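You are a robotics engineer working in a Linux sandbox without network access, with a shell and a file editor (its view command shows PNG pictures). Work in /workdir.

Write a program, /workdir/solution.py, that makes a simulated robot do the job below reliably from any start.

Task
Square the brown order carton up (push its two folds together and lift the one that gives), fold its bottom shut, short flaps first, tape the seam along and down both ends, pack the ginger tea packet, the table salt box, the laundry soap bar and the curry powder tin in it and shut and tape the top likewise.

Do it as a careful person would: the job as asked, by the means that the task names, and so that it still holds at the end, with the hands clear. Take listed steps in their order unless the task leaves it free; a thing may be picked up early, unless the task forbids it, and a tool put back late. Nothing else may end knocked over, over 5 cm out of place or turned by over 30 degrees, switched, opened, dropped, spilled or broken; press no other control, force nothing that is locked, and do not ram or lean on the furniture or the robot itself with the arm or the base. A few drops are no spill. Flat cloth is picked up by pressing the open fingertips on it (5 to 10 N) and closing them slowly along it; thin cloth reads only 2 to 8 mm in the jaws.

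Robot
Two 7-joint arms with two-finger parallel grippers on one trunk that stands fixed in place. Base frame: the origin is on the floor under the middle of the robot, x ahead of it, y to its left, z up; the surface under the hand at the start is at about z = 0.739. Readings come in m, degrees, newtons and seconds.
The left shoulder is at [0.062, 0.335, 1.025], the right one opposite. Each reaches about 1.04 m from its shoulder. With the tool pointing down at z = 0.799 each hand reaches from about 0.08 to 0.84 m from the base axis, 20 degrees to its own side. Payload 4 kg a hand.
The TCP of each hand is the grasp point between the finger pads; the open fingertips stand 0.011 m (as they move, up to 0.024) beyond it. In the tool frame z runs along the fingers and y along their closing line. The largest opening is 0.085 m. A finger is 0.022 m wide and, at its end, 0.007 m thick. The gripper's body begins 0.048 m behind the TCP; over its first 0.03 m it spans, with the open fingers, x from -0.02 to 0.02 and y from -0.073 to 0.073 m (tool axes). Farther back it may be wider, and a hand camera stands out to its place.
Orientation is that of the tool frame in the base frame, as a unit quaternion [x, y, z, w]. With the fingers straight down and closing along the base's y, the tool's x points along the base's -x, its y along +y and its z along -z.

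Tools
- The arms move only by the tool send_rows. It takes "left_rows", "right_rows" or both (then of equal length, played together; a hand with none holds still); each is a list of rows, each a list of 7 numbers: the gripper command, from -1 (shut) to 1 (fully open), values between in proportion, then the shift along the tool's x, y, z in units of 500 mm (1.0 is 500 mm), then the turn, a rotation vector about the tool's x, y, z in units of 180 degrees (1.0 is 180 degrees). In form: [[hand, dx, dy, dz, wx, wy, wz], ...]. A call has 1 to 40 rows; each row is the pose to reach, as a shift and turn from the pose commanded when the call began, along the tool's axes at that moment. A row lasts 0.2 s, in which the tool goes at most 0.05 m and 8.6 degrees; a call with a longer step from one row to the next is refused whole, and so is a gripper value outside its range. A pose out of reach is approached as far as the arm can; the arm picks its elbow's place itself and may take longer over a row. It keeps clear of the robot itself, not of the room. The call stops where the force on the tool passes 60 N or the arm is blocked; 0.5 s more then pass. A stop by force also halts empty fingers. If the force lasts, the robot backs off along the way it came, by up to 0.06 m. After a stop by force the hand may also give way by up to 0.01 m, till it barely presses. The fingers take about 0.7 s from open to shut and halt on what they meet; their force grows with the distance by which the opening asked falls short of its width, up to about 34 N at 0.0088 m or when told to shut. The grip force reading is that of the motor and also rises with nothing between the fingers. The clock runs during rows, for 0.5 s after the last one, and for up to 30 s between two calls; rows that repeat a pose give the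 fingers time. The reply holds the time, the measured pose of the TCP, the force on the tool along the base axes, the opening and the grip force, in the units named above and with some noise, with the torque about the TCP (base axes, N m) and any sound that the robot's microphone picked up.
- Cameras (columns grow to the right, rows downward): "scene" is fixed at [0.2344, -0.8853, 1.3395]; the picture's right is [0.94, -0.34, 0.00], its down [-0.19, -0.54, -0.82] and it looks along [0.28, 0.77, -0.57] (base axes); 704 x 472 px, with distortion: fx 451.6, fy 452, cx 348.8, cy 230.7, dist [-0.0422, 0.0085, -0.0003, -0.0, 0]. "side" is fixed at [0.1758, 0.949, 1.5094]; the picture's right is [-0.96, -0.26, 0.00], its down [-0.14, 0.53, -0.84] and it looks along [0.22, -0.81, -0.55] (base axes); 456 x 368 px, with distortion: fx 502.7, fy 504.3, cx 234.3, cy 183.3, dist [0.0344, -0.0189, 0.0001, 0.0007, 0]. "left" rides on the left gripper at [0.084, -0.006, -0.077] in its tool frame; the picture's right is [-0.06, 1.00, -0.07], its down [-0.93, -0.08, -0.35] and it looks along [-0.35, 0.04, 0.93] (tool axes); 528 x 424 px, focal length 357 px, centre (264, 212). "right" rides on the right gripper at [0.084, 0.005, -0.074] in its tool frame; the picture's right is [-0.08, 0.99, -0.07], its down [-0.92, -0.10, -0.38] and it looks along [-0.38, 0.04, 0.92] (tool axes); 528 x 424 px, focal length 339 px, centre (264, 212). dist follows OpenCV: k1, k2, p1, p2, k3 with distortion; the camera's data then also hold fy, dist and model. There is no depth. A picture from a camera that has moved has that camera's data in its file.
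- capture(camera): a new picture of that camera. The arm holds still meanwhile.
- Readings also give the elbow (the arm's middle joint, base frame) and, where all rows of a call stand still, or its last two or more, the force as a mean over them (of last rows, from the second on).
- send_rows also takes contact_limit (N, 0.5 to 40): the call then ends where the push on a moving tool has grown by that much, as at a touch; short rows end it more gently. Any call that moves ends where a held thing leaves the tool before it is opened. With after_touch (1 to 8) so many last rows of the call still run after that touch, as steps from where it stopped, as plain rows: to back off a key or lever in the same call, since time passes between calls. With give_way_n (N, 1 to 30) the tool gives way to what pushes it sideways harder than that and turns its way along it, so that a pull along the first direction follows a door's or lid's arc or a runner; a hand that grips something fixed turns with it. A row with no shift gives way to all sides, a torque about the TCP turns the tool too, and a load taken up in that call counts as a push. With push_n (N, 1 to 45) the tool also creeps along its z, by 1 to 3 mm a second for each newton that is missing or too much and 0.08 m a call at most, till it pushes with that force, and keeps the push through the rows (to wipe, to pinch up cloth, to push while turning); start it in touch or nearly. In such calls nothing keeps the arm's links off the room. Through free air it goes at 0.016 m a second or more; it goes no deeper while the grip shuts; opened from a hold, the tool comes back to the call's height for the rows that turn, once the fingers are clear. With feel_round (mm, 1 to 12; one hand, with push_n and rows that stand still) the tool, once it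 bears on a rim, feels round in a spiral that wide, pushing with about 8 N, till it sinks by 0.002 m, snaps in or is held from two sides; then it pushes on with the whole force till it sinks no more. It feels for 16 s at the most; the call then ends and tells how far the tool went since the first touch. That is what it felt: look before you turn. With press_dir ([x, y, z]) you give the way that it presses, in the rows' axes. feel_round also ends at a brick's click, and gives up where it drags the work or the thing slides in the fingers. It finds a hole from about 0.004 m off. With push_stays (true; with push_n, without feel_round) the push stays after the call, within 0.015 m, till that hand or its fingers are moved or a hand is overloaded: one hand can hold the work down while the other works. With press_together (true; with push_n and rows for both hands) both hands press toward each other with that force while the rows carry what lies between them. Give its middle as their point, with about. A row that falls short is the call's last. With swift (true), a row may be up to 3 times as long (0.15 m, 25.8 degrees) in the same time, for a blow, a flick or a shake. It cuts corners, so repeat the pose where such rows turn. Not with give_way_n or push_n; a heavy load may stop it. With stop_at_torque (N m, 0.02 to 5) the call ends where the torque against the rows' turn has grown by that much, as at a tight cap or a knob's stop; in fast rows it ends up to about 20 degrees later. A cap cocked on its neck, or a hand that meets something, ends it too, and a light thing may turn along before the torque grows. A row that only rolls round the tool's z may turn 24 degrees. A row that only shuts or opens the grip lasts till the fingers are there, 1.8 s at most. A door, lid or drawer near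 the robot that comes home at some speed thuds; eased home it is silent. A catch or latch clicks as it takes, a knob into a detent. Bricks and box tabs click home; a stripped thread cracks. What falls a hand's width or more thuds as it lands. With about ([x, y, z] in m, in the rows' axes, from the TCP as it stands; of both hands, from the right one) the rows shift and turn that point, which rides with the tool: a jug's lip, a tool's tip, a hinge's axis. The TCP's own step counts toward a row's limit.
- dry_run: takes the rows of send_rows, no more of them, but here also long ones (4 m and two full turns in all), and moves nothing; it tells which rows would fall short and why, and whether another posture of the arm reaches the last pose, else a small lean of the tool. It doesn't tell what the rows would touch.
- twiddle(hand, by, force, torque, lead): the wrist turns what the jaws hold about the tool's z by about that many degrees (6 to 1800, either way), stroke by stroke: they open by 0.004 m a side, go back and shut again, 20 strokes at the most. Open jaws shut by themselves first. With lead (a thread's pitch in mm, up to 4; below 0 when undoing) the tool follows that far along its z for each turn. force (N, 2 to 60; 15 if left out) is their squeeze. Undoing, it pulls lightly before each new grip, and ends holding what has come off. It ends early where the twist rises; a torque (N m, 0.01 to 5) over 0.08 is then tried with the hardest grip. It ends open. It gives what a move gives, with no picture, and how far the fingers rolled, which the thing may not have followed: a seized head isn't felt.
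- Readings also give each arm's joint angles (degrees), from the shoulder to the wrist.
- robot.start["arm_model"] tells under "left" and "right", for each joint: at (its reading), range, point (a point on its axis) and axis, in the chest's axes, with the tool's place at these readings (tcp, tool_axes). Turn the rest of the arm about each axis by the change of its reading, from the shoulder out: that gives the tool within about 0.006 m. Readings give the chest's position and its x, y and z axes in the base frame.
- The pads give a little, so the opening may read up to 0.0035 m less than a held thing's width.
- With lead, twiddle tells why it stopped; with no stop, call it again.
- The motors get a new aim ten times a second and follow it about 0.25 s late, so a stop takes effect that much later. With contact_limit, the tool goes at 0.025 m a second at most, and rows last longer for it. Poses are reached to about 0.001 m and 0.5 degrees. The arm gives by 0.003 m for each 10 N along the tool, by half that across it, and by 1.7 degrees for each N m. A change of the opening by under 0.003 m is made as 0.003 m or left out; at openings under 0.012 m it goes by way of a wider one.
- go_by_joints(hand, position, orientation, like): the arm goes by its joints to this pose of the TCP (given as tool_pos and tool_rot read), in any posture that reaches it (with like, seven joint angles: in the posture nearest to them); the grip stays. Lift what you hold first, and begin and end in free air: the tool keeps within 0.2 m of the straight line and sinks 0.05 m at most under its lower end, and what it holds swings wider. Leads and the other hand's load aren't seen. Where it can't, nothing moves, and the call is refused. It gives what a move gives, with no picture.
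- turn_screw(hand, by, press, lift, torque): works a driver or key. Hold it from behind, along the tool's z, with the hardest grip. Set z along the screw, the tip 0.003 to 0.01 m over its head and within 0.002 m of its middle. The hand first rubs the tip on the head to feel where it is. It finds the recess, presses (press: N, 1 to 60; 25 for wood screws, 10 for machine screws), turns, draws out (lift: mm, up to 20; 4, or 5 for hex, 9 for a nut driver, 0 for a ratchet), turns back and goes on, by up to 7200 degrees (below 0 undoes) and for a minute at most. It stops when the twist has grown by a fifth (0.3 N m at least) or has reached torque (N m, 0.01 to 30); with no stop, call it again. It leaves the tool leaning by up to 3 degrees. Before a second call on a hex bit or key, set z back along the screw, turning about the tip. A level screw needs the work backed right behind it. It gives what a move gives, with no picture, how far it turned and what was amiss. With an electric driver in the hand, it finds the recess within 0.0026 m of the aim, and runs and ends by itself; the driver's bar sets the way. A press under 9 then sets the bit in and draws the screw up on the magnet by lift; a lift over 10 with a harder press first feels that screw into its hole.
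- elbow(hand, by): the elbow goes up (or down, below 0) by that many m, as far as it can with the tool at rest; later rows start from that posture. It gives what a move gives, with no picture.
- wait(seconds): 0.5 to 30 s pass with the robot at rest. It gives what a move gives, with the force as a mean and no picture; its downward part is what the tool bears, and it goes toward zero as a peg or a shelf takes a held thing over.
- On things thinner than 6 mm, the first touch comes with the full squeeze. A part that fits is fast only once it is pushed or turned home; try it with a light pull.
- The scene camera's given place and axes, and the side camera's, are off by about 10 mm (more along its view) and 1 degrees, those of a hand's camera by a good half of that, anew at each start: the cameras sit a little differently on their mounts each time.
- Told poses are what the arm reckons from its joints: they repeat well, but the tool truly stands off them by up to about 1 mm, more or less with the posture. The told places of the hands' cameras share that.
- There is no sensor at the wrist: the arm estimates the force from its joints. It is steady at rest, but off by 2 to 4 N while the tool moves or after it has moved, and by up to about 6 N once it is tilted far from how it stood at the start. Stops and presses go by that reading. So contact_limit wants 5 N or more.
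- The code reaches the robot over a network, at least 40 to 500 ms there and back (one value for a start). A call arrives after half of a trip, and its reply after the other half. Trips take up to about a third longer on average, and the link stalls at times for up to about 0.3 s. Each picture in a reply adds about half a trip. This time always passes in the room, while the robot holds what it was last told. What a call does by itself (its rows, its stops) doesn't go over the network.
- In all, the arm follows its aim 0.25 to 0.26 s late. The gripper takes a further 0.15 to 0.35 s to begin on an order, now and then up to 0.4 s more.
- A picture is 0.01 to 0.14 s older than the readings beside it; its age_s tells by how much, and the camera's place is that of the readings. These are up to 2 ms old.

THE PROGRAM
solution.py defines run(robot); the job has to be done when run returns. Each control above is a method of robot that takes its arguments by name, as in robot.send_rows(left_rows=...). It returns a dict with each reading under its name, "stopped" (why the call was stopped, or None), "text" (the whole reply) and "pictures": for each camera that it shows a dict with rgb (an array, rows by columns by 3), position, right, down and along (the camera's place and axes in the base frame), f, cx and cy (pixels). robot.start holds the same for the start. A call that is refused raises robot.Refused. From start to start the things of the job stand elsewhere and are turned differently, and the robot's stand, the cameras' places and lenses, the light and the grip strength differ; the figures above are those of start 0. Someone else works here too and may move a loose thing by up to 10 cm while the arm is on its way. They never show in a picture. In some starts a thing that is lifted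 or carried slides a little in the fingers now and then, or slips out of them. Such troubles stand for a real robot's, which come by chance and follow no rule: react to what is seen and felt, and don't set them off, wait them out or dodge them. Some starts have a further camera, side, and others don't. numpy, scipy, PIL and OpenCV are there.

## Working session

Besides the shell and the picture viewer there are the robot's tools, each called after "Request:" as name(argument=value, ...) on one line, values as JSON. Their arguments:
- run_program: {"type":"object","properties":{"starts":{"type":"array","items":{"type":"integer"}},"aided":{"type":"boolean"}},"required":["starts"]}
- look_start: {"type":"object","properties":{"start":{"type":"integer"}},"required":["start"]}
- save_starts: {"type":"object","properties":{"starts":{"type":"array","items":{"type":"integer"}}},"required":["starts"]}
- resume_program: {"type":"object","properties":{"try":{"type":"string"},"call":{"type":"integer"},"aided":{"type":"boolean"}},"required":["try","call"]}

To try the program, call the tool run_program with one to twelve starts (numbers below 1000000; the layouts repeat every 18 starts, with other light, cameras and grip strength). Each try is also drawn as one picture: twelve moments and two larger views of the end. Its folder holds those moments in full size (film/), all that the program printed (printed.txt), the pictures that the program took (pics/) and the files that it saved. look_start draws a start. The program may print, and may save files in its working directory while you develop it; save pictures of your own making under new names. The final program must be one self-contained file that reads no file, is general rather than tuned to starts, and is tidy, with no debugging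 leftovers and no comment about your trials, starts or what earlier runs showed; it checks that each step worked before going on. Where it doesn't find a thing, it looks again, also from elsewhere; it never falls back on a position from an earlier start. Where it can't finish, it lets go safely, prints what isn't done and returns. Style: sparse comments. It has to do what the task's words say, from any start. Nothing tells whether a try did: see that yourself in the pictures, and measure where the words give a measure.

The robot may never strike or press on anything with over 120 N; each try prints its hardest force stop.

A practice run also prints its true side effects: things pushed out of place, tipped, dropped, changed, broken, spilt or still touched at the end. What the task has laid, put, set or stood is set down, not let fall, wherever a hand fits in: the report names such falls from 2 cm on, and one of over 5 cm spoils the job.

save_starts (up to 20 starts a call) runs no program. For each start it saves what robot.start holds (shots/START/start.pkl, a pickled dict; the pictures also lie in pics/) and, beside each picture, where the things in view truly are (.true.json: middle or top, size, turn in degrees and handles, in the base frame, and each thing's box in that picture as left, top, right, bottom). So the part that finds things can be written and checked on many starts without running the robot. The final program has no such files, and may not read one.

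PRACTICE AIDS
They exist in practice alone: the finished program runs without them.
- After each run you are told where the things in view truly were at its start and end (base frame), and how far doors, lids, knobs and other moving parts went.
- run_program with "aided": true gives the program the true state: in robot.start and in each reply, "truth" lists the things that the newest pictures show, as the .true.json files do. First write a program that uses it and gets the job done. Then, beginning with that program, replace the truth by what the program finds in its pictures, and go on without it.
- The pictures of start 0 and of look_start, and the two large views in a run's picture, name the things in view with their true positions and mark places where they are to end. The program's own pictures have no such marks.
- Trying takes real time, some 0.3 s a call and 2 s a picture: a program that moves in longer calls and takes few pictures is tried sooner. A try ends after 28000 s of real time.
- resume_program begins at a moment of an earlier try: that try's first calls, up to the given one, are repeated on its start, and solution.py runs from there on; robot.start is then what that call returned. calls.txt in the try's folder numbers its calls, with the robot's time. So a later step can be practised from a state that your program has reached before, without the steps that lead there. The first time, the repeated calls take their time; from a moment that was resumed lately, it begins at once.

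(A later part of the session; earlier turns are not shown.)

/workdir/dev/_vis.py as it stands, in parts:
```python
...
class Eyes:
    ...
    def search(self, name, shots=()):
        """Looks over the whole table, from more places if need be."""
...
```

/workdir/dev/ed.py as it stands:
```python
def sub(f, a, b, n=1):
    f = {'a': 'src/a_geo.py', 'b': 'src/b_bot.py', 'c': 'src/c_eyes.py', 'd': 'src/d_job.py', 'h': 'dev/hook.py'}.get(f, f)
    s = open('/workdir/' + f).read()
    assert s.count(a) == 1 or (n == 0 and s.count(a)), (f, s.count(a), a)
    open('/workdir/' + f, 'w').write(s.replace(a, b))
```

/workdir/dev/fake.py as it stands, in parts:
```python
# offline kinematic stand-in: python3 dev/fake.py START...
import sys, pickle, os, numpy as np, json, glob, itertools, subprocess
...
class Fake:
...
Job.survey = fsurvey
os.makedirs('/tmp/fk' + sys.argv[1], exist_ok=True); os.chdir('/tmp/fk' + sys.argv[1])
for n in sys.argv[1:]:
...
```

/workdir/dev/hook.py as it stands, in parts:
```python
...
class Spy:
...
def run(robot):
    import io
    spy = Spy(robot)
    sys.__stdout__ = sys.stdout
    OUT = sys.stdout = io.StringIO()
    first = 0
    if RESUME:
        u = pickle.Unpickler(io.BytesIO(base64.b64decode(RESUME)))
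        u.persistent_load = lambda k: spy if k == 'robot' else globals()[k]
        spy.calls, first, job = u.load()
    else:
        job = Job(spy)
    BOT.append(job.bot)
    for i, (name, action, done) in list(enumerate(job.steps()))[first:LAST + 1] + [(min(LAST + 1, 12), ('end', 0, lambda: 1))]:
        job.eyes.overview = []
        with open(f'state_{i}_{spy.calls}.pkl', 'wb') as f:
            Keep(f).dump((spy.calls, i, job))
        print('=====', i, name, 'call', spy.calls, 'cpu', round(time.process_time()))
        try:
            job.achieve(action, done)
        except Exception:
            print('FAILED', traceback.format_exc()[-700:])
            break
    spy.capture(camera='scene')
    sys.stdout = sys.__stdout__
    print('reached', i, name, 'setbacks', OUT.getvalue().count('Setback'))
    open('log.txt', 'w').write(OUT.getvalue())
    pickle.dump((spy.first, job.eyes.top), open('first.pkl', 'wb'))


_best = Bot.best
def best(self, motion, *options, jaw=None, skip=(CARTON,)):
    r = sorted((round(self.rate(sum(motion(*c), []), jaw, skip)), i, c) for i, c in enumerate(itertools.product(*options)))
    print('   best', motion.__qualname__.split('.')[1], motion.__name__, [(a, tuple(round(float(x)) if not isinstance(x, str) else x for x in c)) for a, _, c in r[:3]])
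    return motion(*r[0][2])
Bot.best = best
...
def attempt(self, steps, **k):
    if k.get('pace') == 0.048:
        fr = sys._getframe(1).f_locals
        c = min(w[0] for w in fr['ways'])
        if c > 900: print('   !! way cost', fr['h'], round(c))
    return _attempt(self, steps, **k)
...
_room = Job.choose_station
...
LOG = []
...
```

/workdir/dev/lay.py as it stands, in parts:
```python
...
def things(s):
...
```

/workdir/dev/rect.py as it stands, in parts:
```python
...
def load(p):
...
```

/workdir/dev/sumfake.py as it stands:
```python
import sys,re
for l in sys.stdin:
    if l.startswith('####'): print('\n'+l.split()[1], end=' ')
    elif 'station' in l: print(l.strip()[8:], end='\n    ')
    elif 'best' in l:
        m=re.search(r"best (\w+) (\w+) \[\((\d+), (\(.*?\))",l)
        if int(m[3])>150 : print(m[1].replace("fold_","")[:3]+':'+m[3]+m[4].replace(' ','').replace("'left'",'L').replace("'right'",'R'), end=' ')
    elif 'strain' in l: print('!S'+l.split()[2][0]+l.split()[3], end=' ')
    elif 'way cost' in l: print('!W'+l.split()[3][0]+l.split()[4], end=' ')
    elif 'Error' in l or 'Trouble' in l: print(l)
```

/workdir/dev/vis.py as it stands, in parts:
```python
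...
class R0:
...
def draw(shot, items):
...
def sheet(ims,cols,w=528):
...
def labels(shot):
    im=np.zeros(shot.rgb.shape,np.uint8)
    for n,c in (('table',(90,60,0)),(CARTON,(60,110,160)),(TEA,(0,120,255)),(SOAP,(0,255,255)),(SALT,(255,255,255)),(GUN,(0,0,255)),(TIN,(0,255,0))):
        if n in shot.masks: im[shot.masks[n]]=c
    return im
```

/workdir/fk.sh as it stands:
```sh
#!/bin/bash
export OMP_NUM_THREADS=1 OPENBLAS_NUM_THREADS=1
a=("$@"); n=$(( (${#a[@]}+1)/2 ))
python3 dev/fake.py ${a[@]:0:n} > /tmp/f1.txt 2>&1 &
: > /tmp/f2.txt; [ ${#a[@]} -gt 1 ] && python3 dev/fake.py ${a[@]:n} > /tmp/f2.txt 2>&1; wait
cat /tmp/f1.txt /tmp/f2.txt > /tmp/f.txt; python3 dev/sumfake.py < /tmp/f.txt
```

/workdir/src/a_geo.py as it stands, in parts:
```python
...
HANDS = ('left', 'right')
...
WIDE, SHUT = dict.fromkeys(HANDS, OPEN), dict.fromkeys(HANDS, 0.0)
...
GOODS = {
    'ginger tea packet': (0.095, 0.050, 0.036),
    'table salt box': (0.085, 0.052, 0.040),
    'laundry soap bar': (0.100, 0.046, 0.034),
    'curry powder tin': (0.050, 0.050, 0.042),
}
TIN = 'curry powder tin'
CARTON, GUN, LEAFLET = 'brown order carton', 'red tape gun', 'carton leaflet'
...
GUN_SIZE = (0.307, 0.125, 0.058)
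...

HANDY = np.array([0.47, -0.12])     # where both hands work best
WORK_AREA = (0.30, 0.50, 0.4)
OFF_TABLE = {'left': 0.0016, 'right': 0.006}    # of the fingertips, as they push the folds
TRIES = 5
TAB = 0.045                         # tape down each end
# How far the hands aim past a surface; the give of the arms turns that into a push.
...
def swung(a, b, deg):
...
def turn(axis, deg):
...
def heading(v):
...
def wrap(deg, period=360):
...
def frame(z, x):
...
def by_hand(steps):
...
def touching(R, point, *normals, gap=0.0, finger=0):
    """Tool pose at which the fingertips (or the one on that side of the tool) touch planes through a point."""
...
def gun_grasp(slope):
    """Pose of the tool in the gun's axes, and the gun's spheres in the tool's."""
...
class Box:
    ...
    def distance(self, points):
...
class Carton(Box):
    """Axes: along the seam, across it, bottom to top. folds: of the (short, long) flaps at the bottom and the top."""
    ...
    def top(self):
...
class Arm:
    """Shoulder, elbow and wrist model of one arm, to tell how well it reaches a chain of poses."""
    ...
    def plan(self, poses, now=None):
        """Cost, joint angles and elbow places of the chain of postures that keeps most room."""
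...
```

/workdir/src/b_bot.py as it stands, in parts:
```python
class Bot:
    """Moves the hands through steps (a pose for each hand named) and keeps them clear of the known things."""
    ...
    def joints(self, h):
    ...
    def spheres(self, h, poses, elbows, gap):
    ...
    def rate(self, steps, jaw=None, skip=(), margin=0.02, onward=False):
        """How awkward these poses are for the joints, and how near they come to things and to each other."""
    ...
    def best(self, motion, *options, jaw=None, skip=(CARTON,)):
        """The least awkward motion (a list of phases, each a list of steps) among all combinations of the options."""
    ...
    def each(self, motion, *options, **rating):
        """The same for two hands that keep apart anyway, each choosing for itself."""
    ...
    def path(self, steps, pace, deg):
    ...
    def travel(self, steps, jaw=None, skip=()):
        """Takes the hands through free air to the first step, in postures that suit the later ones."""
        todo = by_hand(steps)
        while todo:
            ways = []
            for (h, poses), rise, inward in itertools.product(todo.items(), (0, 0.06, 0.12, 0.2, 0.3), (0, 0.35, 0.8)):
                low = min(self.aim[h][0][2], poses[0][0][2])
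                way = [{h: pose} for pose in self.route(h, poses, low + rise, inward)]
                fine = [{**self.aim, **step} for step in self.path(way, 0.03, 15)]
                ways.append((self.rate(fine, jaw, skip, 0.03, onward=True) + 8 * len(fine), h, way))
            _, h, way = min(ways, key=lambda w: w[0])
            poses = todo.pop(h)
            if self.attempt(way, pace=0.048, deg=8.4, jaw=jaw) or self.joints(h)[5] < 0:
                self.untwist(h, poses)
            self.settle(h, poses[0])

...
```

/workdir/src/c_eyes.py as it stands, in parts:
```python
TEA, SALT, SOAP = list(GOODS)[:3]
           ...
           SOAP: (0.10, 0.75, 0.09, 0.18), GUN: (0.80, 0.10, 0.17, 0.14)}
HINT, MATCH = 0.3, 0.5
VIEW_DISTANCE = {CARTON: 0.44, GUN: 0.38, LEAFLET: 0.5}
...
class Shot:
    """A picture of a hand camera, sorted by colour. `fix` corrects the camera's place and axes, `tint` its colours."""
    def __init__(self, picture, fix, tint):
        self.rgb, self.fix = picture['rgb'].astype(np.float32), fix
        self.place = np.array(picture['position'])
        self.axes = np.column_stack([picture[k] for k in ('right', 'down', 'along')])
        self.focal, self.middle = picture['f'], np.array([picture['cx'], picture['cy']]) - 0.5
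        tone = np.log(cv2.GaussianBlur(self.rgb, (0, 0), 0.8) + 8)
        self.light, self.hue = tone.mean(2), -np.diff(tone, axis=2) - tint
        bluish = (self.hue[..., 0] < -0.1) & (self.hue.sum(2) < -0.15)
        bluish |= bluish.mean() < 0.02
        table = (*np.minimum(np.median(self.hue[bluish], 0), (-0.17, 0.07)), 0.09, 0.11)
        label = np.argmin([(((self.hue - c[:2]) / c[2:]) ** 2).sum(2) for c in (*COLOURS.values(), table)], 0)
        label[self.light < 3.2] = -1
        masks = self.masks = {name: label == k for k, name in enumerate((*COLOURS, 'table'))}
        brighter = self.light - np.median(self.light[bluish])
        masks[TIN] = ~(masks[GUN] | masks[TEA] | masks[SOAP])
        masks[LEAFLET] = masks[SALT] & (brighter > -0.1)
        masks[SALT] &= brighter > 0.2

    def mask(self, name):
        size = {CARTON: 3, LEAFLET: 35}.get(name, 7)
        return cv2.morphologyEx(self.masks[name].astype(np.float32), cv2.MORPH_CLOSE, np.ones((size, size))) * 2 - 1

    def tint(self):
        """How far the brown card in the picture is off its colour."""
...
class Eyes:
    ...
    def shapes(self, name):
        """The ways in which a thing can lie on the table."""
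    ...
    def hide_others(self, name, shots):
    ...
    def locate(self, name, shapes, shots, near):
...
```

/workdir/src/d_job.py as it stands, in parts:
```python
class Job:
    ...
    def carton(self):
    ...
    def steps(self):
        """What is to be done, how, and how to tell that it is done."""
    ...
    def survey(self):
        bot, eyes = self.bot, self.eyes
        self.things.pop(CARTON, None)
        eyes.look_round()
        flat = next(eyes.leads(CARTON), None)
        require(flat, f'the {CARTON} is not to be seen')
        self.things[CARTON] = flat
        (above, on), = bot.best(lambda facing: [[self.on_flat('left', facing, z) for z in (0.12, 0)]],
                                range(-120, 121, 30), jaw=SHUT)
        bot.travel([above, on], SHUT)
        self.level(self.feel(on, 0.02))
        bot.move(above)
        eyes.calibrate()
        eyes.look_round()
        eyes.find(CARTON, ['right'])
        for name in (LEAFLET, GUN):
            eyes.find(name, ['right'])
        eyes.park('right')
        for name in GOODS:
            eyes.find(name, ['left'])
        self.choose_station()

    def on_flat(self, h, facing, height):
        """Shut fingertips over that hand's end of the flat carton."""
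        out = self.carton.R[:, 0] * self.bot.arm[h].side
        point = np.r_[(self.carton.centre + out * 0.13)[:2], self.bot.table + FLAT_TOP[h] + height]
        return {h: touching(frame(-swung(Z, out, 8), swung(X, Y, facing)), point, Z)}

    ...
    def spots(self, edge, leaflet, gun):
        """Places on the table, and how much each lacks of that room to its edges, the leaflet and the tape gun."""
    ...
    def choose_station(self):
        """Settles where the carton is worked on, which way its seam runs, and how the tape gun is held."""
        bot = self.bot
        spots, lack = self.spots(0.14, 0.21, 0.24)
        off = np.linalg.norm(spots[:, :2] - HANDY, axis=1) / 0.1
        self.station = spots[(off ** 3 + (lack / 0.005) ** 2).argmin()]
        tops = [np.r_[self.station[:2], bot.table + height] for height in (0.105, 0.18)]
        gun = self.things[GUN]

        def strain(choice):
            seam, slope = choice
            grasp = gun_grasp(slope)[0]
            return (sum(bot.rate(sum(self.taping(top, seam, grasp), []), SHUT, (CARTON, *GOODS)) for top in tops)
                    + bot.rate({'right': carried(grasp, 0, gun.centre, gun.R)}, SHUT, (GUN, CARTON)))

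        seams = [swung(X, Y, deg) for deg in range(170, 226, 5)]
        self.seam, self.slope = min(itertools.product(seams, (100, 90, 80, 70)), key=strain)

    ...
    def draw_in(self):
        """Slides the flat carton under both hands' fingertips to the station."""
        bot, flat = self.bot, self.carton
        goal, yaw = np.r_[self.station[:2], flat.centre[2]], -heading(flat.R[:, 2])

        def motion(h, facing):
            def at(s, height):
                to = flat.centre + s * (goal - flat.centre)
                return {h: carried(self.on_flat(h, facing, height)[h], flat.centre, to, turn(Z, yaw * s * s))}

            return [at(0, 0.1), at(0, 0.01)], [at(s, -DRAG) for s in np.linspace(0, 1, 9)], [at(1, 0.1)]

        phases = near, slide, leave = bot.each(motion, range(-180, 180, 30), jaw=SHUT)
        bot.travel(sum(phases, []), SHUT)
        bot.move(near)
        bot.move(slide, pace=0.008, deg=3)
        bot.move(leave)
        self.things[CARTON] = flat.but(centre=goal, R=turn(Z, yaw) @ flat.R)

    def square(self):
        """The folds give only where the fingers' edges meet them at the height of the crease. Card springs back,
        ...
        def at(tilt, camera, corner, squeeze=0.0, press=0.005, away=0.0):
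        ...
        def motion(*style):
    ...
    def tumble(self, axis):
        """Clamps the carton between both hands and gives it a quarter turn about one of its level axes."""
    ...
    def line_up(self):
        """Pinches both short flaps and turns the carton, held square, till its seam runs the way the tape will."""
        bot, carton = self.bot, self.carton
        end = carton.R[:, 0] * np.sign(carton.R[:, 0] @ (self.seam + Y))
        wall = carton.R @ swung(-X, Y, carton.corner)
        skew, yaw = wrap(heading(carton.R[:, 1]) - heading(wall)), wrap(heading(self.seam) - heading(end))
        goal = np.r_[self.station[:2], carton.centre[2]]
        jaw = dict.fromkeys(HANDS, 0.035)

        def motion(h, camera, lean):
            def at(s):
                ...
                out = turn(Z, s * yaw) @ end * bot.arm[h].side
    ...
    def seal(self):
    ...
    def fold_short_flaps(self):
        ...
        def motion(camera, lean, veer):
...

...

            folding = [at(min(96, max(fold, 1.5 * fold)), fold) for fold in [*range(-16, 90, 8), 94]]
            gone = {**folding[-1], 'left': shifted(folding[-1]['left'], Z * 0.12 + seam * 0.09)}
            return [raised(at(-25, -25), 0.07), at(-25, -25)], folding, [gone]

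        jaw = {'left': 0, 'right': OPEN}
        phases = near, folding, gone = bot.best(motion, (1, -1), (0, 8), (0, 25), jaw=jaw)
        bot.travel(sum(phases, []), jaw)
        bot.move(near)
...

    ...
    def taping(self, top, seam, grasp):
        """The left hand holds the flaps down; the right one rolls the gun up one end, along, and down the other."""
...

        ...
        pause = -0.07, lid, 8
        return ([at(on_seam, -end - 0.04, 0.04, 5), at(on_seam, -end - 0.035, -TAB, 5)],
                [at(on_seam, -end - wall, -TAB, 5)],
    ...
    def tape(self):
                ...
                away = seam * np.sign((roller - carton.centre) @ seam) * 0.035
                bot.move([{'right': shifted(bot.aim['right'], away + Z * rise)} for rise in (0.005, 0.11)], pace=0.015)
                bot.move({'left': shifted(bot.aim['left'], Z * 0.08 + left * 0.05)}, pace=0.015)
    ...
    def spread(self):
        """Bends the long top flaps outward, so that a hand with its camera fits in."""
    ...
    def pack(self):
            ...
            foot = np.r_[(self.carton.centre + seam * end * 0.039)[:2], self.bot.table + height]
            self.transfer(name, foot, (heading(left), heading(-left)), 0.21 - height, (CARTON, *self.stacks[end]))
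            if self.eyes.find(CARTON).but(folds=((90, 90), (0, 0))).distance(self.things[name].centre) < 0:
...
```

```bash
cd /workdir && python3 - <<'E'
exec(open('dev/ed.py').read())
sub('h','''_best = Bot.best
''','''def why(self, steps, jaw, skip, margin=0.02, onward=False):
    out, bodies = [], []
    for h, poses in by_hand(steps).items():
        resting = all(pose is self.aim[h] for pose in poses)
        poses = poses[:1] if resting else poses
        strain, q, elbows = self.arm[h].plan(poses, self.joints(h) if onward else None)
        points, radii = self.spheres(h, poses, elbows, (jaw or {}).get(h, self.jaw[h]))
        bodies.append((points, radii))
        if resting: continue
        room = Arm.LIMITS - np.abs(q); k, j = np.unravel_index(room.argmin(), room.shape)
        if strain > 150: out.append(f'{h[0]}S{strain:.0f}q{j + 1}={q[k, j]:.0f}@{k}/{len(q)}')
        for n, box in self.things.items():
            g = box.distance(points) - radii; k, j = np.unravel_index(g.argmin(), g.shape)
            if n not in skip and g.min() < 0.008: out.append(f'{h[0]}{j}-{n.split()[1]}{g.min() * 1000:.0f}@{k}/{len(g)}')
    if len(bodies) == 2:
        (a, ra), (b, rb) = bodies
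        g = np.linalg.norm(a[:, :, None] - b[:, None], axis=3) - ra[:, None] - rb; k, i, j = np.unravel_index(g.argmin(), g.shape)
        if g.min() < 0.008: out.append(f'l{i}-r{j}:{g.min() * 1000:.0f}@{k}/{len(g)}')
    return ','.join(out)


_best = Bot.best
''')
sub('h',"for a, _, c in r[:3]])\n","for a, _, c in r[:1]], why(self, sum(motion(*r[0][2]), []), jaw, skip))\n")
sub('h',"        if c > 900: print('   !! way cost', fr['h'], round(c))","        w = why(self, [{**self.aim, **s} for s in self.path(steps, 0.03, 15)], fr['jaw'], fr['skip'], onward=True)\n        if w: print('   !! way', sys._getframe(2).f_code.co_name, round(c), w)")
sub('dev/sumfake.py',""""'right'",'R'), end=' ')""",""""'right'",'R')+l.split(']')[-1].strip(), end=' ')""")
sub('dev/sumfake.py',"""elif 'way cost' in l: print('!W'+l.split()[3][0]+l.split()[4], end=' ')""","""elif '!! way' in l: print('!W'+l.split()[2].replace('fold_','')[:4]+':'+l.split()[4], end=' ')""")
sub('d',"(CARTON, *self.stacks[end]))","(CARTON, *GOODS.keys() - self.loose))")
sub('d','''        (above, on), = bot.best(lambda facing: [[self.on_flat('left', facing, z) for z in (0.12, 0)]],
                                range(-120, 121, 30), jaw=SHUT)''','''        (above, on), = bot.best(lambda *style: [[self.on_flat('left', *style, z) for z in (0.12, 0)]], *STANCES, jaw=SHUT)''')
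sub('d',"def on_flat(self, h, facing, height):","def on_flat(self, h, lean, roll, height):")
sub('d',"        return {h: touching(frame(-swung(Z, out, 8), swung(X, Y, facing)), point, Z)}","""        away = swung(X, Y, heading(point - self.bot.arm[h].shoulder))
        return {h: touching(frame(swung(-Z, away, lean), away) @ turn(Z, roll), point, Z)}""")
sub('d',"def motion(h, facing):\n            def at(s, height):","def motion(h, *style):\n            def at(s, height):")
sub('d',"self.on_flat(h, facing, height)[h]","self.on_flat(h, *style, height)[h]")
sub('d',"bot.each(motion, range(-180, 180, 30), jaw=SHUT)","bot.each(motion, *STANCES, jaw=SHUT)")
sub('a',"TRIES = 5\n","STANCES = (5, 15, 25, 35, 45), (0, 90, -90)     # leans and rolls of a hand that presses on the flat carton\nTRIES = 5\n")
E
./fk.sh 0 1 5 7 15 16 11 17
```

```text
0 [ 0.47  -0.12   0.759] 205 90 flat [ 0.459 -0.33   0.744] in the way 2
    !Wview:l7-r16:-41@0/17 !Wput:r16-order5@2/23 tum:157(L,-20,55)lS157q4=133@1/17 sho:240(1,8,25) lon:202(L,35,1) 
1 [ 0.41  -0.12   0.759] 215 70 flat [ 0.37  -0.193  0.745] in the way 2
    dra:2403(R,5,0)rS2403q4=144@2/12 !Wdraw:rS175q4=136@14/15 !Sr2012 !Sr2407 !Wview:l7-r16:-87@1/26 sho:5140(1,8,25)l9-r21:-11@17/18 !Wshor:l9-r21:-8@21/22 lon:1713(L,25,1)lS271q7=161@0/13,l10-r10:-4@12/13 !Wlong:lS271q7=161@10/12,l9-r21:-11@0/12 !Wroll:r17-order5@27/32 tum:274(L,0,55)lS218q4=137@1/17 !Wtumb:lS160q4=134@30/31 sho:7298(1,8,25)l9-r21:-26@17/18 !Wshor:l9-r21:-9@23/24 lon:1661(L,25,1)l10-r10:-4@12/13 !Wlong:lS194q4=131@16/21,l9-r21:-0@0/21 
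5 [ 0.4  -0.12  0.75] 220 70 flat [ 0.372 -0.213  0.736] in the way 3
    !Wpark:l5-r8:-12@5/36 dra:219(R,5,0)rS219q4=138@2/12 !Wview:l7-r16:-99@2/26 sho:22103(1,8,25)l9-r21:-33@17/18 !Wshor:l6-r20:-29@21/22 lon:1731(L,25,1)lS282q4=128@1/13,l10-r10:-4@12/13 !Wlong:lS282q6=96@0/12,l9-r21:-33@0/12 !Wroll:r17-order1@31/37 tum:504(L,0,55)lS287q4=138@1/17,l7-leaflet8@14/17 !Wtumb:lS228q4=135@30/31 tum:162(L,-20,55)lS162q4=135@1/17 sho:28449(1,8,25)l9-r21:-42@17/18 !Wshor:l7-r20:-23@18/19 lon:1713(L,25,1)lS169q4=136@1/13,l10-r10:-4@12/13 !Wlong:lS216q4=134@27/33,l9-r21:-17@0/33 
7 [ 0.55  -0.12   0.764] 190 90 flat [ 0.712 -0.267  0.75 ] in the way 3
    squ:441(24,1) squ:441(24,1) !Wpick:rS281q6=91@8/9 !Wroll:rS263q6=104@17/27 !Wput:rS221q6=109@10/30,r16-order-21@2/30 !Wpick:l12-r7:-4@21/24 !Wput:r15-order-3@6/31,l12-r7:1@1/31 sho:240(1,8,0) !Wpick:rS281q6=91@8/9 !Wput:rS221q4=127@0/24 
15 [ 0.47  -0.12   0.759] 205 70 flat [ 0.347 -0.258  0.745] in the way 4
    dra:244(R,5,0)rS244q4=139@2/12 !Wview:l7-r16:-41@0/17 !Wroll:r16-order-7@31/36 tum:157(L,-20,55)lS157q4=133@1/17 sho:240(1,8,25) lon:185(L,35,1) 
16 [ 0.55  -0.12   0.751] 185 100 flat [ 0.582 -0.244  0.737] in the way 3
    !Wview:l5-r16:-75@9/17 !Wput:r16-order-13@3/23 tra:271(R,240,10,90)rS271q6=79@0/4 !Wpick:rS973q6=83@12/22 !Sr985 !Sr985 !Wput:rS162q6=99@11/25 sho:240(1,8,0) 
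11 [ 0.49  -0.12   0.768] 200 90 flat [ 0.482 -0.283  0.754] in the way 3
    squ:321(24,1) squ:321(24,1) !Wview:l7-r16:-31@0/25 !Wput:r16-order2@2/22 sho:240(1,8,25) 
17 [ 0.51  -0.12   0.764] 195 100 flat [ 0.54  -0.065  0.75 ] in the way 0
    tum:946(R,-50,55)rS946q4=141@4/17 !Wtumb:rS217q4=138@14/16 !Sr745 !Sr944 !Wview:l7-r16:-21@0/27 !Wroll:rS251q6=110@13/23 !Wput:rS201q6=109@10/23,r16-order-24@3/23 tum:1288(R,-40,55)rS190q4=137@2/17,r8-tape-7@15/17 tra:194(L,0,10,-75)lS194q4=137@1/4 sho:240(1,8,25) 
```

```bash
cd /workdir && python3 - <<'E'
exec(open('dev/ed.py').read())
sub('d',"carton.R[:, 0] @ (self.seam + Y))","carton.R[:, 0] @ (Y - self.seam))")
sub('d',"wrap(heading(self.seam) - heading(end))","wrap(heading(-self.seam) - heading(end))")
sub('d',"Z * 0.12 + seam * 0.09)}","leaning[:, 2] * -0.12)}")
sub('d',"(1, -1), (0, 8), (0, 25), jaw=jaw)","(1, -1), (0, 8), (0, 20, 35), jaw=jaw)")
sub('d',"for rise in (0.005, 0.11)]","for rise in (0.005, 0.14)]")
sub('b',"(0, 0.06, 0.12, 0.2, 0.3)","(0, 0.06, 0.12, 0.2, 0.3, 0.4)")
s=open('dev/fake.py').read()
open('/tmp/scan.py','w').write(s[:s.index('os.makedirs')]+'''
import io
F=Fake(17); spy=Spy(F)
def mv(self,steps,jaw=None,**k):
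    for h,p in by_hand(steps).items():
        self.aim[h]=p[-1]
        if jaw and h in jaw: self.jaw[h]=jaw[h]
Bot.attempt=mv; Bot.travel=lambda self,steps,jaw=None,skip=():mv(self,steps[0] if isinstance(steps,list) else steps,jaw)
Bot.pose=lambda self,h,_p=Bot.pose: self.aim[h] if hasattr(self,'aim') else _p(self,h)
C=[]
def best(self, motion, *options, jaw=None, skip=(CARTON,)):
    r=min((round(self.rate(sum(motion(*c), []), jaw, skip)), i, c) for i, c in enumerate(itertools.product(*options)))
    C.append((r[0],motion.__qualname__.split('.')[1].replace('fold_','')[:2])); return motion(*r[2])
Bot.best=best
_each=Bot.each
def each(self,*a,**k):
    p=_each(self,*a,**k); C.append((round(self.rate(sum(p,[]),k['jaw'],(CARTON,))-C[-1][0]-C[-2][0]),C[-1][1].upper())); return p
Bot.each=each
for x in map(float,sys.argv[2:]):
    row=f'{x}: '
    for y in (0.06,0,-0.06,-0.12,-0.18,-0.25):
        job=Job(spy); b=job.bot; C.clear(); T=job.things; b.table=0.74
        T[CARTON]=Carton([x,y,0.7465],frame(X,Y),2); T[GUN]=Box([x,y-0.38,0.769],np.eye(3),GUN_SIZE)
        T[LEAFLET]=Box([x+0.28,y-0.05,0.872],frame(swung(Z,X,27),X),(0.004,0.42,0.297))
        job.spots=lambda *a:(np.array([[x,y,0.76]]),np.zeros(1)); _room(job)
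        def tape(): C.append((round(b.rate(sum(job.taping(job.carton.top(),job.seam,gun_grasp(job.slope)[0]),[]),SHUT,(CARTON,GUN))),'ta'))
        job.tape=tape
        job.square(); job.tumble(0); job.line_up(); job.seal(); job.tumble(1); job.tumble(1); job.line_up(); job.spread(); job.seal()
        row+=f'| {heading(job.seam)%360:.0f}/{job.slope} '+' '.join(f'{n}{c}' for c,n in sorted(C)[::-1][:3])
    print(row)
''')
E
export OMP_NUM_THREADS=1 OPENBLAS_NUM_THREADS=1; python3 /tmp/scan.py 1 0.38 0.41 0.44 > /tmp/s1 2>&1 & python3 /tmp/scan.py 2 0.48 0.53 0.58 > /tmp/s2 2>&1; wait; cat /tmp/s1 /tmp/s2
```

```text
0.38: | 210/90 lo8177 tu7610 lo6576| 210/90 lo9072 lo7443 tu6405| 215/80 lo8968 lo5975 tu4397| 210/80 lo3958 lo2683 tu671| 215/70 sh23922 sh20077 tu498| 200/80 sh21202 sh18945 li146
0.41: | 215/80 lo7637 lo7595 tu6782| 215/80 lo9060 lo6574 tu5247| 210/80 lo5440 lo4027 tu1470| 215/70 lo1719 lo1568 sh989| 205/80 sh1665 sh597 tu260| 200/80 sh14341 sh8109 li121
0.44: | 210/80 lo3671 tu2670 lo1891| 210/80 lo4016 lo3342 tu1277| 210/80 lo3108 lo2979 tu363| 205/80 lo829 tu277 lo277| 205/80 sh698 sh288 LI259| 190/100 li165 tu32 ta32
0.48: | 200/90 ta286 tu211 ta173| 200/90 ta272 tu217 ta159| 200/90 ta234 tu194 lo154| 200/90 ta152 tu123 lo122| 195/90 tu51 ta48 tu39| 185/100 li104 li75 tu61
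0.53: | 190/100 sh4463 sh97 ta52| 190/100 sh140 ta65 tu50| 190/100 ta46 tu43 tu38| 190/100 tu34 tu29 ta13| 185/100 li118 li35 tu32| 180/100 li11111 li4231 tu51
0.58: | 180/100 sh11255 sh3190 ta50| 180/100 sh4614 sh103 ta81| 180/100 li261 sh235 ta78| 180/100 li5450 li193 sh63| 175/100 li17157 li10213 ta69| 170/100 li32631 li25546 tu90
```

```bash
cd /workdir && python3 - <<'E'
exec(open('dev/ed.py').read())
sub('a',"np.array([0.47, -0.12]) ","np.array([0.50, -0.14]) ")
sub('d',"self.spots(0.14, 0.21, 0.24)","self.spots(0.14, 0.18, 0.27)")
sub('d',"at(on_seam, -end - 0.04, 0.04, 5), at(on_seam, -end - 0.035, -TAB, 5)","at(on_seam, -end - 0.035, 0.04, 5), at(on_seam, -end - 0.024, -TAB, 5)")
E
./fk.sh 0 1 5 7 | cut -c1-700; ./mk.py
```

```text
0 [ 0.5   -0.14   0.759] 190 100 flat [ 0.459 -0.33   0.744] in the way 2
    !Wroll:rS163q6=108@15/32 !Wput:rS205q6=109@11/26,r16-order0@3/26 sho:240(1,8,0) 
1 [ 0.44  -0.14   0.759] 205 80 flat [ 0.37  -0.193  0.745] in the way 2
    dra:2403(R,5,0)rS2403q4=144@2/12 !Wdraw:rS175q4=136@14/15 !Sr2012 !Sr2407 lon:226(L,45,1)lS226q4=137@1/13 !Wlong:lS224q7=166@9/12 sho:240(1,8,35) lon:233(L,35,1)lS161q4=135@1/13 
5 [ 0.43 -0.14  0.75] 210 70 flat [ 0.372 -0.213  0.736] in the way 3
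    !Wpark:l5-r8:-12@5/36 dra:219(R,5,0)rS219q4=138@2/12 sho:158(1,8,35) lon:260(L,35,1)lS245q4=132@1/13 !Wlong:lS245q7=159@9/12 !Wroll:rS215q6=108@37/42 tum:1554(L,-10,55)lS158q4=133@1/17,l7-leaflet-7@14/17 sho:283(1,8,35) lon:378(L,35,1)lS290q4=140@1/13 
7 [ 0.55  -0.14   0.764] 185 90 flat [ 0.712 -0.267  0.75 ] in the way 3
    !Wpick:rS281q6=91@8/9 !Wroll:rS1313q6=107@8/22 !Sr1319 !Wput:rS221q6=107@11/27,r16-order5@2/27 !Wpick:l12-r7:-4@21/24 !Wput:r15-order7@6/31,l12-r7:1@1/31 tra:197(R,60,10,90)rS197q6=78@0/4 !Wpick:rS258q6=81@24/25 sho:240(1,8,0) !Wpick:rS281q6=91@8/9 !Sr1578 !Wput:rS221q4=137@0/25 !Sr719 
```

Request:
run_program(starts=[180,185,187], aided=true)

```text
start 180: the program ran to its end; ended at 569 s after 273 calls; force stops 0; side effects: none; picture: runs/042_start180/film.png
truly, at the start (base frame, m): brown order carton middle [0.46, -0.254, 0.74], turned -91.0 degrees; ginger tea packet middle [0.32, 0.086, 0.757], turned -19.0 degrees; brown order carton inside top [0.416, -0.253, 0.817], turned -91.0 degrees; table salt box middle [0.578, 0.218, 0.759], turned 7.0 degrees; laundry soap bar middle [0.47, -0.008, 0.756], turned -162.0 degrees; curry powder tin middle [0.416, 0.238, 0.76], turned 12.0 degrees; brown order carton left wall middle [0.461, -0.224, 0.747], turned to 2.0 degrees (shut 90.0, open 0.0); brown order carton left top flap middle [0.546, -0.226, 0.747], turned to 0.0 degrees (shut 90.0, open 0.0); brown order carton back wall middle [0.456, -0.404, 0.75], turned to 178.0 degrees (shut 90.0, open 0.0); brown order carton left bottom flap middle [0.376, -0.222, 0.747], turned to 0.0 degrees (shut 90.0, open 0.0); brown order carton front top flap middle [0.549, -0.257, 0.74], turned to 0.0 degrees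 (shut 90.0, open 0.0); brown order carton front bottom flap middle [0.371, -0.252, 0.74], turned to 0.0 degrees (shut 90.0, open 0.0); brown order carton back top flap middle [0.545, -0.407, 0.75], turned to 0.0 degrees (shut 90.0, open 0.0); brown order carton back bottom flap middle [0.367, -0.402, 0.75], turned to 0.0 degrees (shut 90.0, open 0.0); brown order carton right wall middle [0.456, -0.435, 0.743], turned to 2.0 degrees (shut 90.0, open 0.0); brown order carton right bottom flap middle [0.371, -0.432, 0.743], turned to -0.0 degrees (shut 90.0, open 0.0)
truly, at the end (base frame, m): ginger tea packet middle [0.32, 0.086, 0.757], turned -19.0 degrees; brown order carton inside top [0.416, -0.253, 0.817], turned -91.0 degrees; table salt box middle [0.578, 0.218, 0.759], turned 7.0 degrees; laundry soap bar middle [0.47, -0.008, 0.756], turned -162.0 degrees; curry powder tin middle [0.416, 0.238, 0.76], turned 12.0 degrees
truly, parts that move: brown order carton left wall turns from 90 (shut) to 0 (open) degrees: 2 at the start, 2 to 2 on the way, 2 at the end; brown order carton left top flap turns from 90 (shut) to 0 (open) degrees: 0 at the start, 0 to 0 on the way, 0 at the end; brown order carton back wall turns from 90 (shut) to 0 (open) degrees: 178 at the start, 178 to 178 on the way, 178 at the end; brown order carton left bottom flap turns from 90 (shut) to 0 (open) degrees: 0 at the start, 0 to 0 on the way, 0 at the end; brown order carton front top flap turns from 90 (shut) to 0 (open) degrees: 0 at the start, 0 to 0 on the way, 0 at the end; brown order carton front bottom flap turns from 90 (shut) to 0 (open) degrees: 0 at the start, 0 to 0 on the way, 0 at the end; brown order carton back top flap turns from 90 (shut) to 0 (open) degrees: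 0 at the start, 0 to 0 on the way, 0 at the end; brown order carton back bottom flap turns from 90 (shut) to 0 (open) degrees: 0 at the start, 0 to 0 on the way, 0 at the end
reached 0 find the things setbacks 5

start 185: the program ran to its end; ended at 547 s after 284 calls; force stops 0; side effects: none; picture: runs/042_start185/film.png
truly, at the start (base frame, m): ginger tea packet middle [0.41, 0.251, 0.748], turned 75.0 degrees; brown order carton inside top [0.331, -0.136, 0.809], turned -92.0 degrees; table salt box middle [0.355, 0.041, 0.75], turned 12.0 degrees; laundry soap bar middle [0.481, 0.03, 0.747], turned 22.0 degrees; curry powder tin middle [0.458, 0.099, 0.751], turned 11.0 degrees; brown order carton back top flap middle [0.459, -0.29, 0.741], turned to 0.0 degrees (shut 90.0, open 0.0); brown order carton right top flap middle [0.454, -0.32, 0.735], turned to -0.0 degrees (shut 90.0, open 0.0); brown order carton back wall middle [0.37, -0.287, 0.741], turned to 178.0 degrees (shut 90.0, open 0.0); brown order carton right wall middle [0.369, -0.318, 0.735], turned to 2.0 degrees (shut 90.0, open 0.0); carton leaflet middle [0.715, -0.126, 0.863], turned -99.0 degrees; brown order carton front top flap middle [0.464, -0.141, 0.732], turned to 0.0 degrees (shut 90.0, open 0.0); red tape gun middle [0.42, -0.593, 0.759], turned 15.0 degrees; brown order carton left top flap middle [0.461, -0.11, 0.739], turned to 0.0 degrees (shut 90.0, open 0.0); brown order carton right bottom flap middle [0.284, -0.314, 0.735], turned to -0.0 degrees (shut 90.0, open 0.0); brown order carton back bottom flap middle [0.281, -0.284, 0.741], turned to 0.0 degrees (shut 90.0, open 0.0); brown order carton left wall middle [0.376, -0.107, 0.739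], turned to 2.0 degrees (shut 90.0, open 0.0)
truly, at the end (base frame, m): ginger tea packet middle [0.41, 0.251, 0.748], turned 75.0 degrees; brown order carton inside top [0.331, -0.136, 0.809], turned -92.0 degrees; table salt box middle [0.355, 0.041, 0.75], turned 12.0 degrees; laundry soap bar middle [0.481, 0.03, 0.747], turned 22.0 degrees; curry powder tin middle [0.458, 0.099, 0.751], turned 11.0 degrees
truly, parts that move: brown order carton back top flap turns from 90 (shut) to 0 (open) degrees: 0 at the start, 0 to 0 on the way, 0 at the end; brown order carton right top flap turns from 90 (shut) to 0 (open) degrees: -0 at the start, -0 to -0 on the way, -0 at the end; brown order carton back wall turns from 90 (shut) to 0 (open) degrees: 178 at the start, 178 to 178 on the way, 178 at the end; brown order carton right wall turns from 90 (shut) to 0 (open) degrees: 2 at the start, 2 to 2 on the way, 2 at the end; brown order carton front top flap turns from 90 (shut) to 0 (open) degrees: 0 at the start, 0 to 0 on the way, 0 at the end; brown order carton left top flap turns from 90 (shut) to 0 (open) degrees: 0 at the start, 0 to 0 on the way, 0 at the end; brown order carton right bottom flap turns from 90 (shut) to 0 (open) degrees: -0 at the start, -0 to -0 on the way, -0 at the end; brown order carton back bottom flap turns from 90 (shut) to 0 (open) degrees: 0 at the start, 0 to 0 on the way, 0 at the end
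reached 0 find the things setbacks 5

start 187: the program ran to its end; ended at 488 s after 259 calls; force stops 0; side effects: none; picture: runs/042_start187/film.png
truly, at the start (base frame, m): brown order carton middle [0.705, -0.191, 0.746], turned -84.0 degrees; ginger tea packet middle [0.674, 0.065, 0.762], turned -55.0 degrees; brown order carton inside top [0.66, -0.195, 0.823], turned -84.0 degrees; table salt box middle [0.537, -0.019, 0.764], turned 150.0 degrees; laundry soap bar middle [0.547, 0.211, 0.761], turned 70.0 degrees; curry powder tin middle [0.438, -0.111, 0.765], turned 37.0 degrees; brown order carton back bottom flap middle [0.631, -0.349, 0.755], turned to 0.0 degrees (shut 90.0, open 0.0); brown order carton right bottom flap middle [0.638, -0.378, 0.749], turned to -0.0 degrees (shut 90.0, open 0.0); brown order carton front bottom flap middle [0.616, -0.2, 0.746], turned to 0.0 degrees (shut 90.0, open 0.0); brown order carton left bottom flap middle [0.617, -0.169, 0.753], turned to 0.0 degrees (shut 90.0, open 0.0); brown order carton back wall middle [0.719, -0.34, 0.755], turned to 178.0 degrees (shut 90.0, open 0.0); brown order carton right wall middle [0.722, -0.37, 0.749], turned to 2.0 degrees (shut 90.0, open 0.0); brown order carton left wall middle [0.702, -0.161, 0.753], turned to 2.0 degrees (shut 90.0, open 0.0); brown order carton back top flap middle [0.808, -0.331, 0.755], turned to 0.0 degrees (shut 90.0, open 0.0); brown order carton right top flap middle [0.807, -0.362, 0.749], turned to -0.0 degrees (shut 90.0, open 0.0); brown order carton front top flap middle [0.793, -0.182, 0.746], turned to 0.0 degrees (shut 90.0, open 0.0)
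truly, at the end (base frame, m): ginger tea packet middle [0.674, 0.065, 0.762], turned -55.0 degrees; brown order carton inside top [0.661, -0.196, 0.823], turned -85.0 degrees; table salt box middle [0.537, -0.019, 0.764], turned 150.0 degrees; laundry soap bar middle [0.547, 0.211, 0.761], turned 70.0 degrees; curry powder tin middle [0.438, -0.111, 0.765], turned 37.0 degrees
truly, parts that move: brown order carton back bottom flap turns from 90 (shut) to 0 (open) degrees: 0 at the start, 0 to 0 on the way, 0 at the end; brown order carton right bottom flap turns from 90 (shut) to 0 (open) degrees: -0 at the start, -0 to -0 on the way, -0 at the end; brown order carton front bottom flap turns from 90 (shut) to 0 (open) degrees: 0 at the start, 0 to 0 on the way, 0 at the end; brown order carton left bottom flap turns from 90 (shut) to 0 (open) degrees: 0 at the start, 0 to 0 on the way, 0 at the end; brown order carton back wall turns from 90 (shut) to 0 (open) degrees: 178 at the start, 178 to 178 on the way, 178 at the end; brown order carton right wall turns from 90 (shut) to 0 (open) degrees: 2 at the start, 2 to 2 on the way, 2 at the end; brown order carton left wall turns from 90 (shut) to 0 (open) degrees: 2 at the start, 2 to 2 on the way, 2 at the end; brown order carton back top flap turns from 90 (shut) to 0 (open) degrees: 0 at the start, 0 to 0 on the way, 0 at the end
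reached 0 find the things setbacks 5
```

```bash
cd /workdir && for d in runs/042*; do grep -v '^[0-9]* [0-9]*s ' $d/log.txt | head -8 | cut -c1-250; done; cat > /tmp/v5.py <<'E'
exec(open('/workdir/dev/vis.py').read())
import re
ims=[]
for d in sorted(glob.glob('/workdir/runs/042*')):
    n=int(re.search(r'find (\d+)',open(d+'/log.txt').read())[1])
    f=[f for f in sorted(glob.glob(d+'/shot_*.pkl')) if int(f[-7:-4])>n][0]
    h,T,p=pickle.load(open(f,'rb')); s=Shot(p,np.zeros(6),0); s=Shot(p,np.zeros(6),s.tint())
    ims+= [draw(s,[]), labels(s), np.uint8(np.dstack([s.mask(LEAFLET)>0]*3))*255]
sheet(ims,3,380)
E
python3 /tmp/v5.py
```

```text
===== 0 find the things call 0 cpu 0
   best survey <lambda> [(0, (5, 0))] 
   felt -1.9 table 0.7381 true [0.739, 0.781]
   calibrated 0.8 [-0.7, 3.5, 3.8, -0.54, 0.34, 0.13] [3.1, -2.3, -12.9, 0.37, 0.24, -0.0]  at [ 0.459 -0.331  0.745] y88 tint [-0.14  0.03 -0.04  0.03]
   find 24 s92 f75 brown orde err [0.8 0.7 1.9] dy-0.5 corner 2.0 folds [0 0 0 0] | [0.46, -0.254, 0.74] y-91.0 t0 moved [2. 5.] 0
   find 51 s46 f38 s43 f39 s29 s25 s37 s52 f12 s13 s58 s49 f21 s48 s17 s16 s36 s33 s33 None None
Setback: the carton leaflet is not to be seen
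   best survey <lambda> [(0, (5, 0))] 
===== 0 find the things call 0 cpu 0
   best survey <lambda> [(0, (5, 0))] 
   felt -10.9 table 0.7291 true [0.73, 0.772]
   calibrated 0.79 [4.0, -1.7, 11.6, -0.65, -0.49, -0.42] [0.7, -3.1, 15.2, 0.4, 0.19, 0.32]  at [ 0.373 -0.213  0.736] y88 tint [0.05 0.03 0.06 0.05]
   find 27 s91 f75 brown orde err [-0.2  1.   0.9] dy-0.2 corner 2.0 folds [0 0 0 0] | [0.375, -0.137, 0.732] y-92.0 t0 moved [12. -5.] 2
   find 55 s67 f27 s14 s23 s33 s71 f23 s9 s74 s61 f31 s19 s11 s27 None None
Setback: the carton leaflet is not to be seen
   best survey <lambda> [(0, (5, 0))] 
===== 0 find the things call 0 cpu 1
   best survey <lambda> [(0, (25, 0))] 
   felt 4.0 table 0.744 true [0.744, 0.786]
   calibrated 0.79 [-8.0, 5.3, -0.0, 0.55, 0.61, -0.49] [8.2, -3.1, -18.5, -0.03, -0.82, -0.45]  at [ 0.713 -0.266  0.75 ] y96 tint [ 0.01 -0.06 -0.12 -0.03]
   find 26 s91 f77 brown orde err [-0.5  1.7  1.8] dy-0.0 corner 2.0 folds [0 0 0 0] | [0.705, -0.191, 0.746] y-84.0 t0 moved [12. 12.] 0
   find 55 s67 f50 s64 f42 s17 s6 s20 s41 s66 f42 s10 s11 s7 None None
Setback: the carton leaflet is not to be seen
   best survey <lambda> [(0, (25, 0))] 
```

View /workdir/v/a.png

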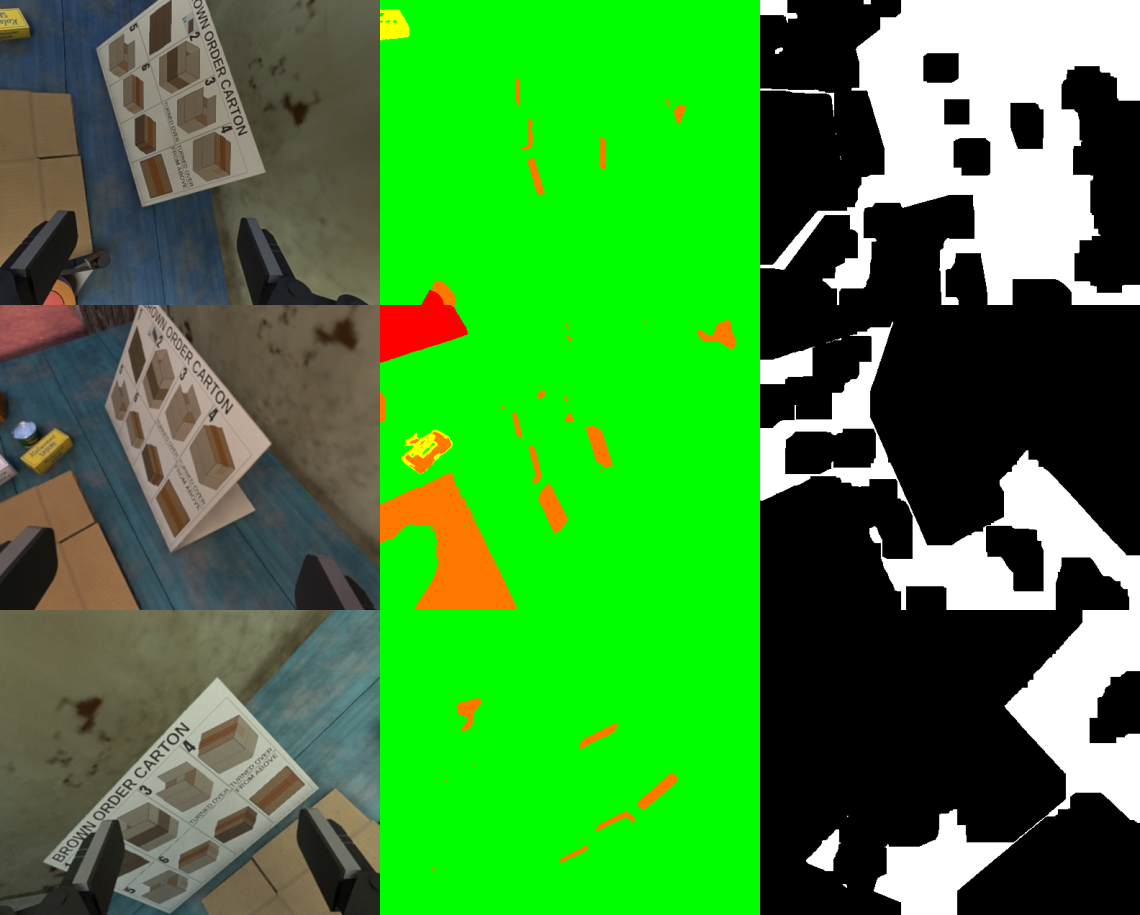

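```bash
cd /workdir && python3 - <<'E'
exec(open('dev/ed.py').read())
sub('c','''        brighter = self.light - np.median(self.light[bluish])
        masks[TIN] = ~(masks[GUN] | masks[TEA] | masks[SOAP])
        masks[LEAFLET] = masks[SALT] & (brighter > -0.1)
        masks[SALT] &= brighter > 0.2

    def mask(self, name):
        size = {CARTON: 3, LEAFLET: 35}.get(name, 7)
        return cv2.morphologyEx(self.masks[name].astype(np.float32), cv2.MORPH_CLOSE, np.ones((size, size))) * 2 - 1
''','''        white = np.maximum(3.7, self.light - np.linalg.norm(self.hue - PAPER, axis=2))
        masks[LEAFLET] = white > cv2.blur(white, (121, 121)) + 0.05
        masks[TIN] = ~(masks[GUN] | masks[TEA] | masks[SOAP])
        masks[SALT] &= self.light > np.median(self.light[bluish]) + 0.2

    def mask(self, name):
        size = 3 if name in (CARTON, LEAFLET) else 7
        mask = cv2.morphologyEx(np.uint8(self.masks[name]), cv2.MORPH_CLOSE, np.ones((size, size)))
        if name == LEAFLET:
            cv2.drawContours(mask, cv2.findContours(mask, cv2.RETR_EXTERNAL, cv2.CHAIN_APPROX_SIMPLE)[0], -1, 1, -1)
        return np.float32(mask) * 2 - 1
''')
sub('c',"HINT, MATCH =","PAPER = (0.05, 0.1)\nHINT, MATCH =")
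sub('dev/vis.py',",(TIN,(0,255,0))","")
open('dev/vis.py','a').write('''
import re
def session(d):
    """Eyes with the calibration of that run, and a loader of its shots."""
    d=glob.glob('/workdir/runs/*'+d+'*')[-1]; log=open(d+'/log.txt').read()
    r=R0(17); r.calls=0; e=Eyes(Bot(r))
    m=re.search(r'calibrated \\S+ (\\[.*?\\]) (\\[.*?\\]).*tint \\[(.*?)\\]',log); t=np.array(m[3].split(),float)
    for k,h in enumerate(HANDS):
        f=np.array(eval(m[k+1])); e.fix[h]=np.r_[f[:3]/1000,np.radians(f[3:])]; e.tint[h]=t[2*k:2*k+2]
    e.bot.table=float(re.search(r'table ([\\d.]+)',log)[1])
    e.first,e.top=pickle.load(open(d+'/first.pkl','rb'))
    def shot(n):
        h,T,p=pickle.load(open(f'{d}/shot_{n:03d}.pkl','rb')); s=Shot(p,e.fix[h],e.tint[h]); s.T=T; return s
    return e,shot,sorted(int(f[:-4].split('_')[-1]) for f in glob.glob(d+'/shot_*.pkl'))
''')
E
cat > /tmp/v5.py <<'E'
exec(open('/workdir/dev/vis.py').read())
ims=[]
for d,n0 in (('042_start180',24),('042_start185',27),('042_start187',26)):
    e,shot,ns=session(d)
    t=e.first[CARTON]; u=-turn(Z,t['yaw'])[:,0]
    e.things[CARTON]=Carton(np.array(t['centre'])-u*0.0765+[0,0,0.004],frame(np.cross(u,Z),u),2)
    t=e.first[LEAFLET]; b=turn(Z,t['yaw'])[:,1]; b*=np.sign(b[0]); c=np.array(t['centre'])-b*0.03
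    for k,n in enumerate([n for n in ns if n>n0][:9]):
        s=shot(n); e.hide_others(LEAFLET,[s]); LOG.clear()
        sc,th=e.locate(LEAFLET,e.shapes(LEAFLET),[s],c+[0.03,0.03,0])
        print(LOG,((th.centre-c)*1000).round()[:2],round(heading(th.R[:,0])-heading(b)),end='; ')
        if k==0: ims+=[draw(s,[(LEAFLET,th)]),np.uint8(np.dstack([s.mask(LEAFLET)>0]*3))*255]
    print()
sheet(ims[::2]+ims[1::2],3,380)
E
python3 /tmp/v5.py; for d in runs/042*; do cp $d/first.pkl keep/first_$((${d##*start} % 18)).pkl; done
```

```text
['s86', 'f58'] [15. -3.] 2; ['s82', 'f63'] [20. -2.] 1; ['s10'] [ 6. 38.] 3; ['s31', 'f97'] [ 5. -0.] 0; ['s34', 'f16'] [35. 97.] 32; ['s94', 'f63'] [19. -0.] 0; ['s91', 'f62'] [18. -0.] 0; ['s91', 'f61'] [19. -0.] 1; ['s20'] [ 62. -92.] -41; 
['s88', 'f46'] [17.  0.] 1; ['s11'] [14. -2.] 5; ['s16'] [ 6. -2.] 1; ['s30'] [ 54. 127.] 39; ['s86', 'f56'] [17. -2.] 1; ['s68', 'f60'] [17. -3.] 0; ['s91', 'f48'] [17. -0.] 1; ['s10'] [ -19. -149.] -1; ['s5'] [-108.  184.] -33; 
['s79', 'f60'] [17.  1.] 0; ['s92', 'f63'] [18.  1.] 1; ['s5'] [14. 14.] 4; ['s5'] [-108.   71.] 34; ['s16'] [ 6. 71.] 34; ['s40', 'f91'] [5. 2.] 0; ['s94', 'f55'] [17.  2.] 0; ['s7'] [-84. -27.] 38; ['s3'] [-92. 217.] 14; 
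```

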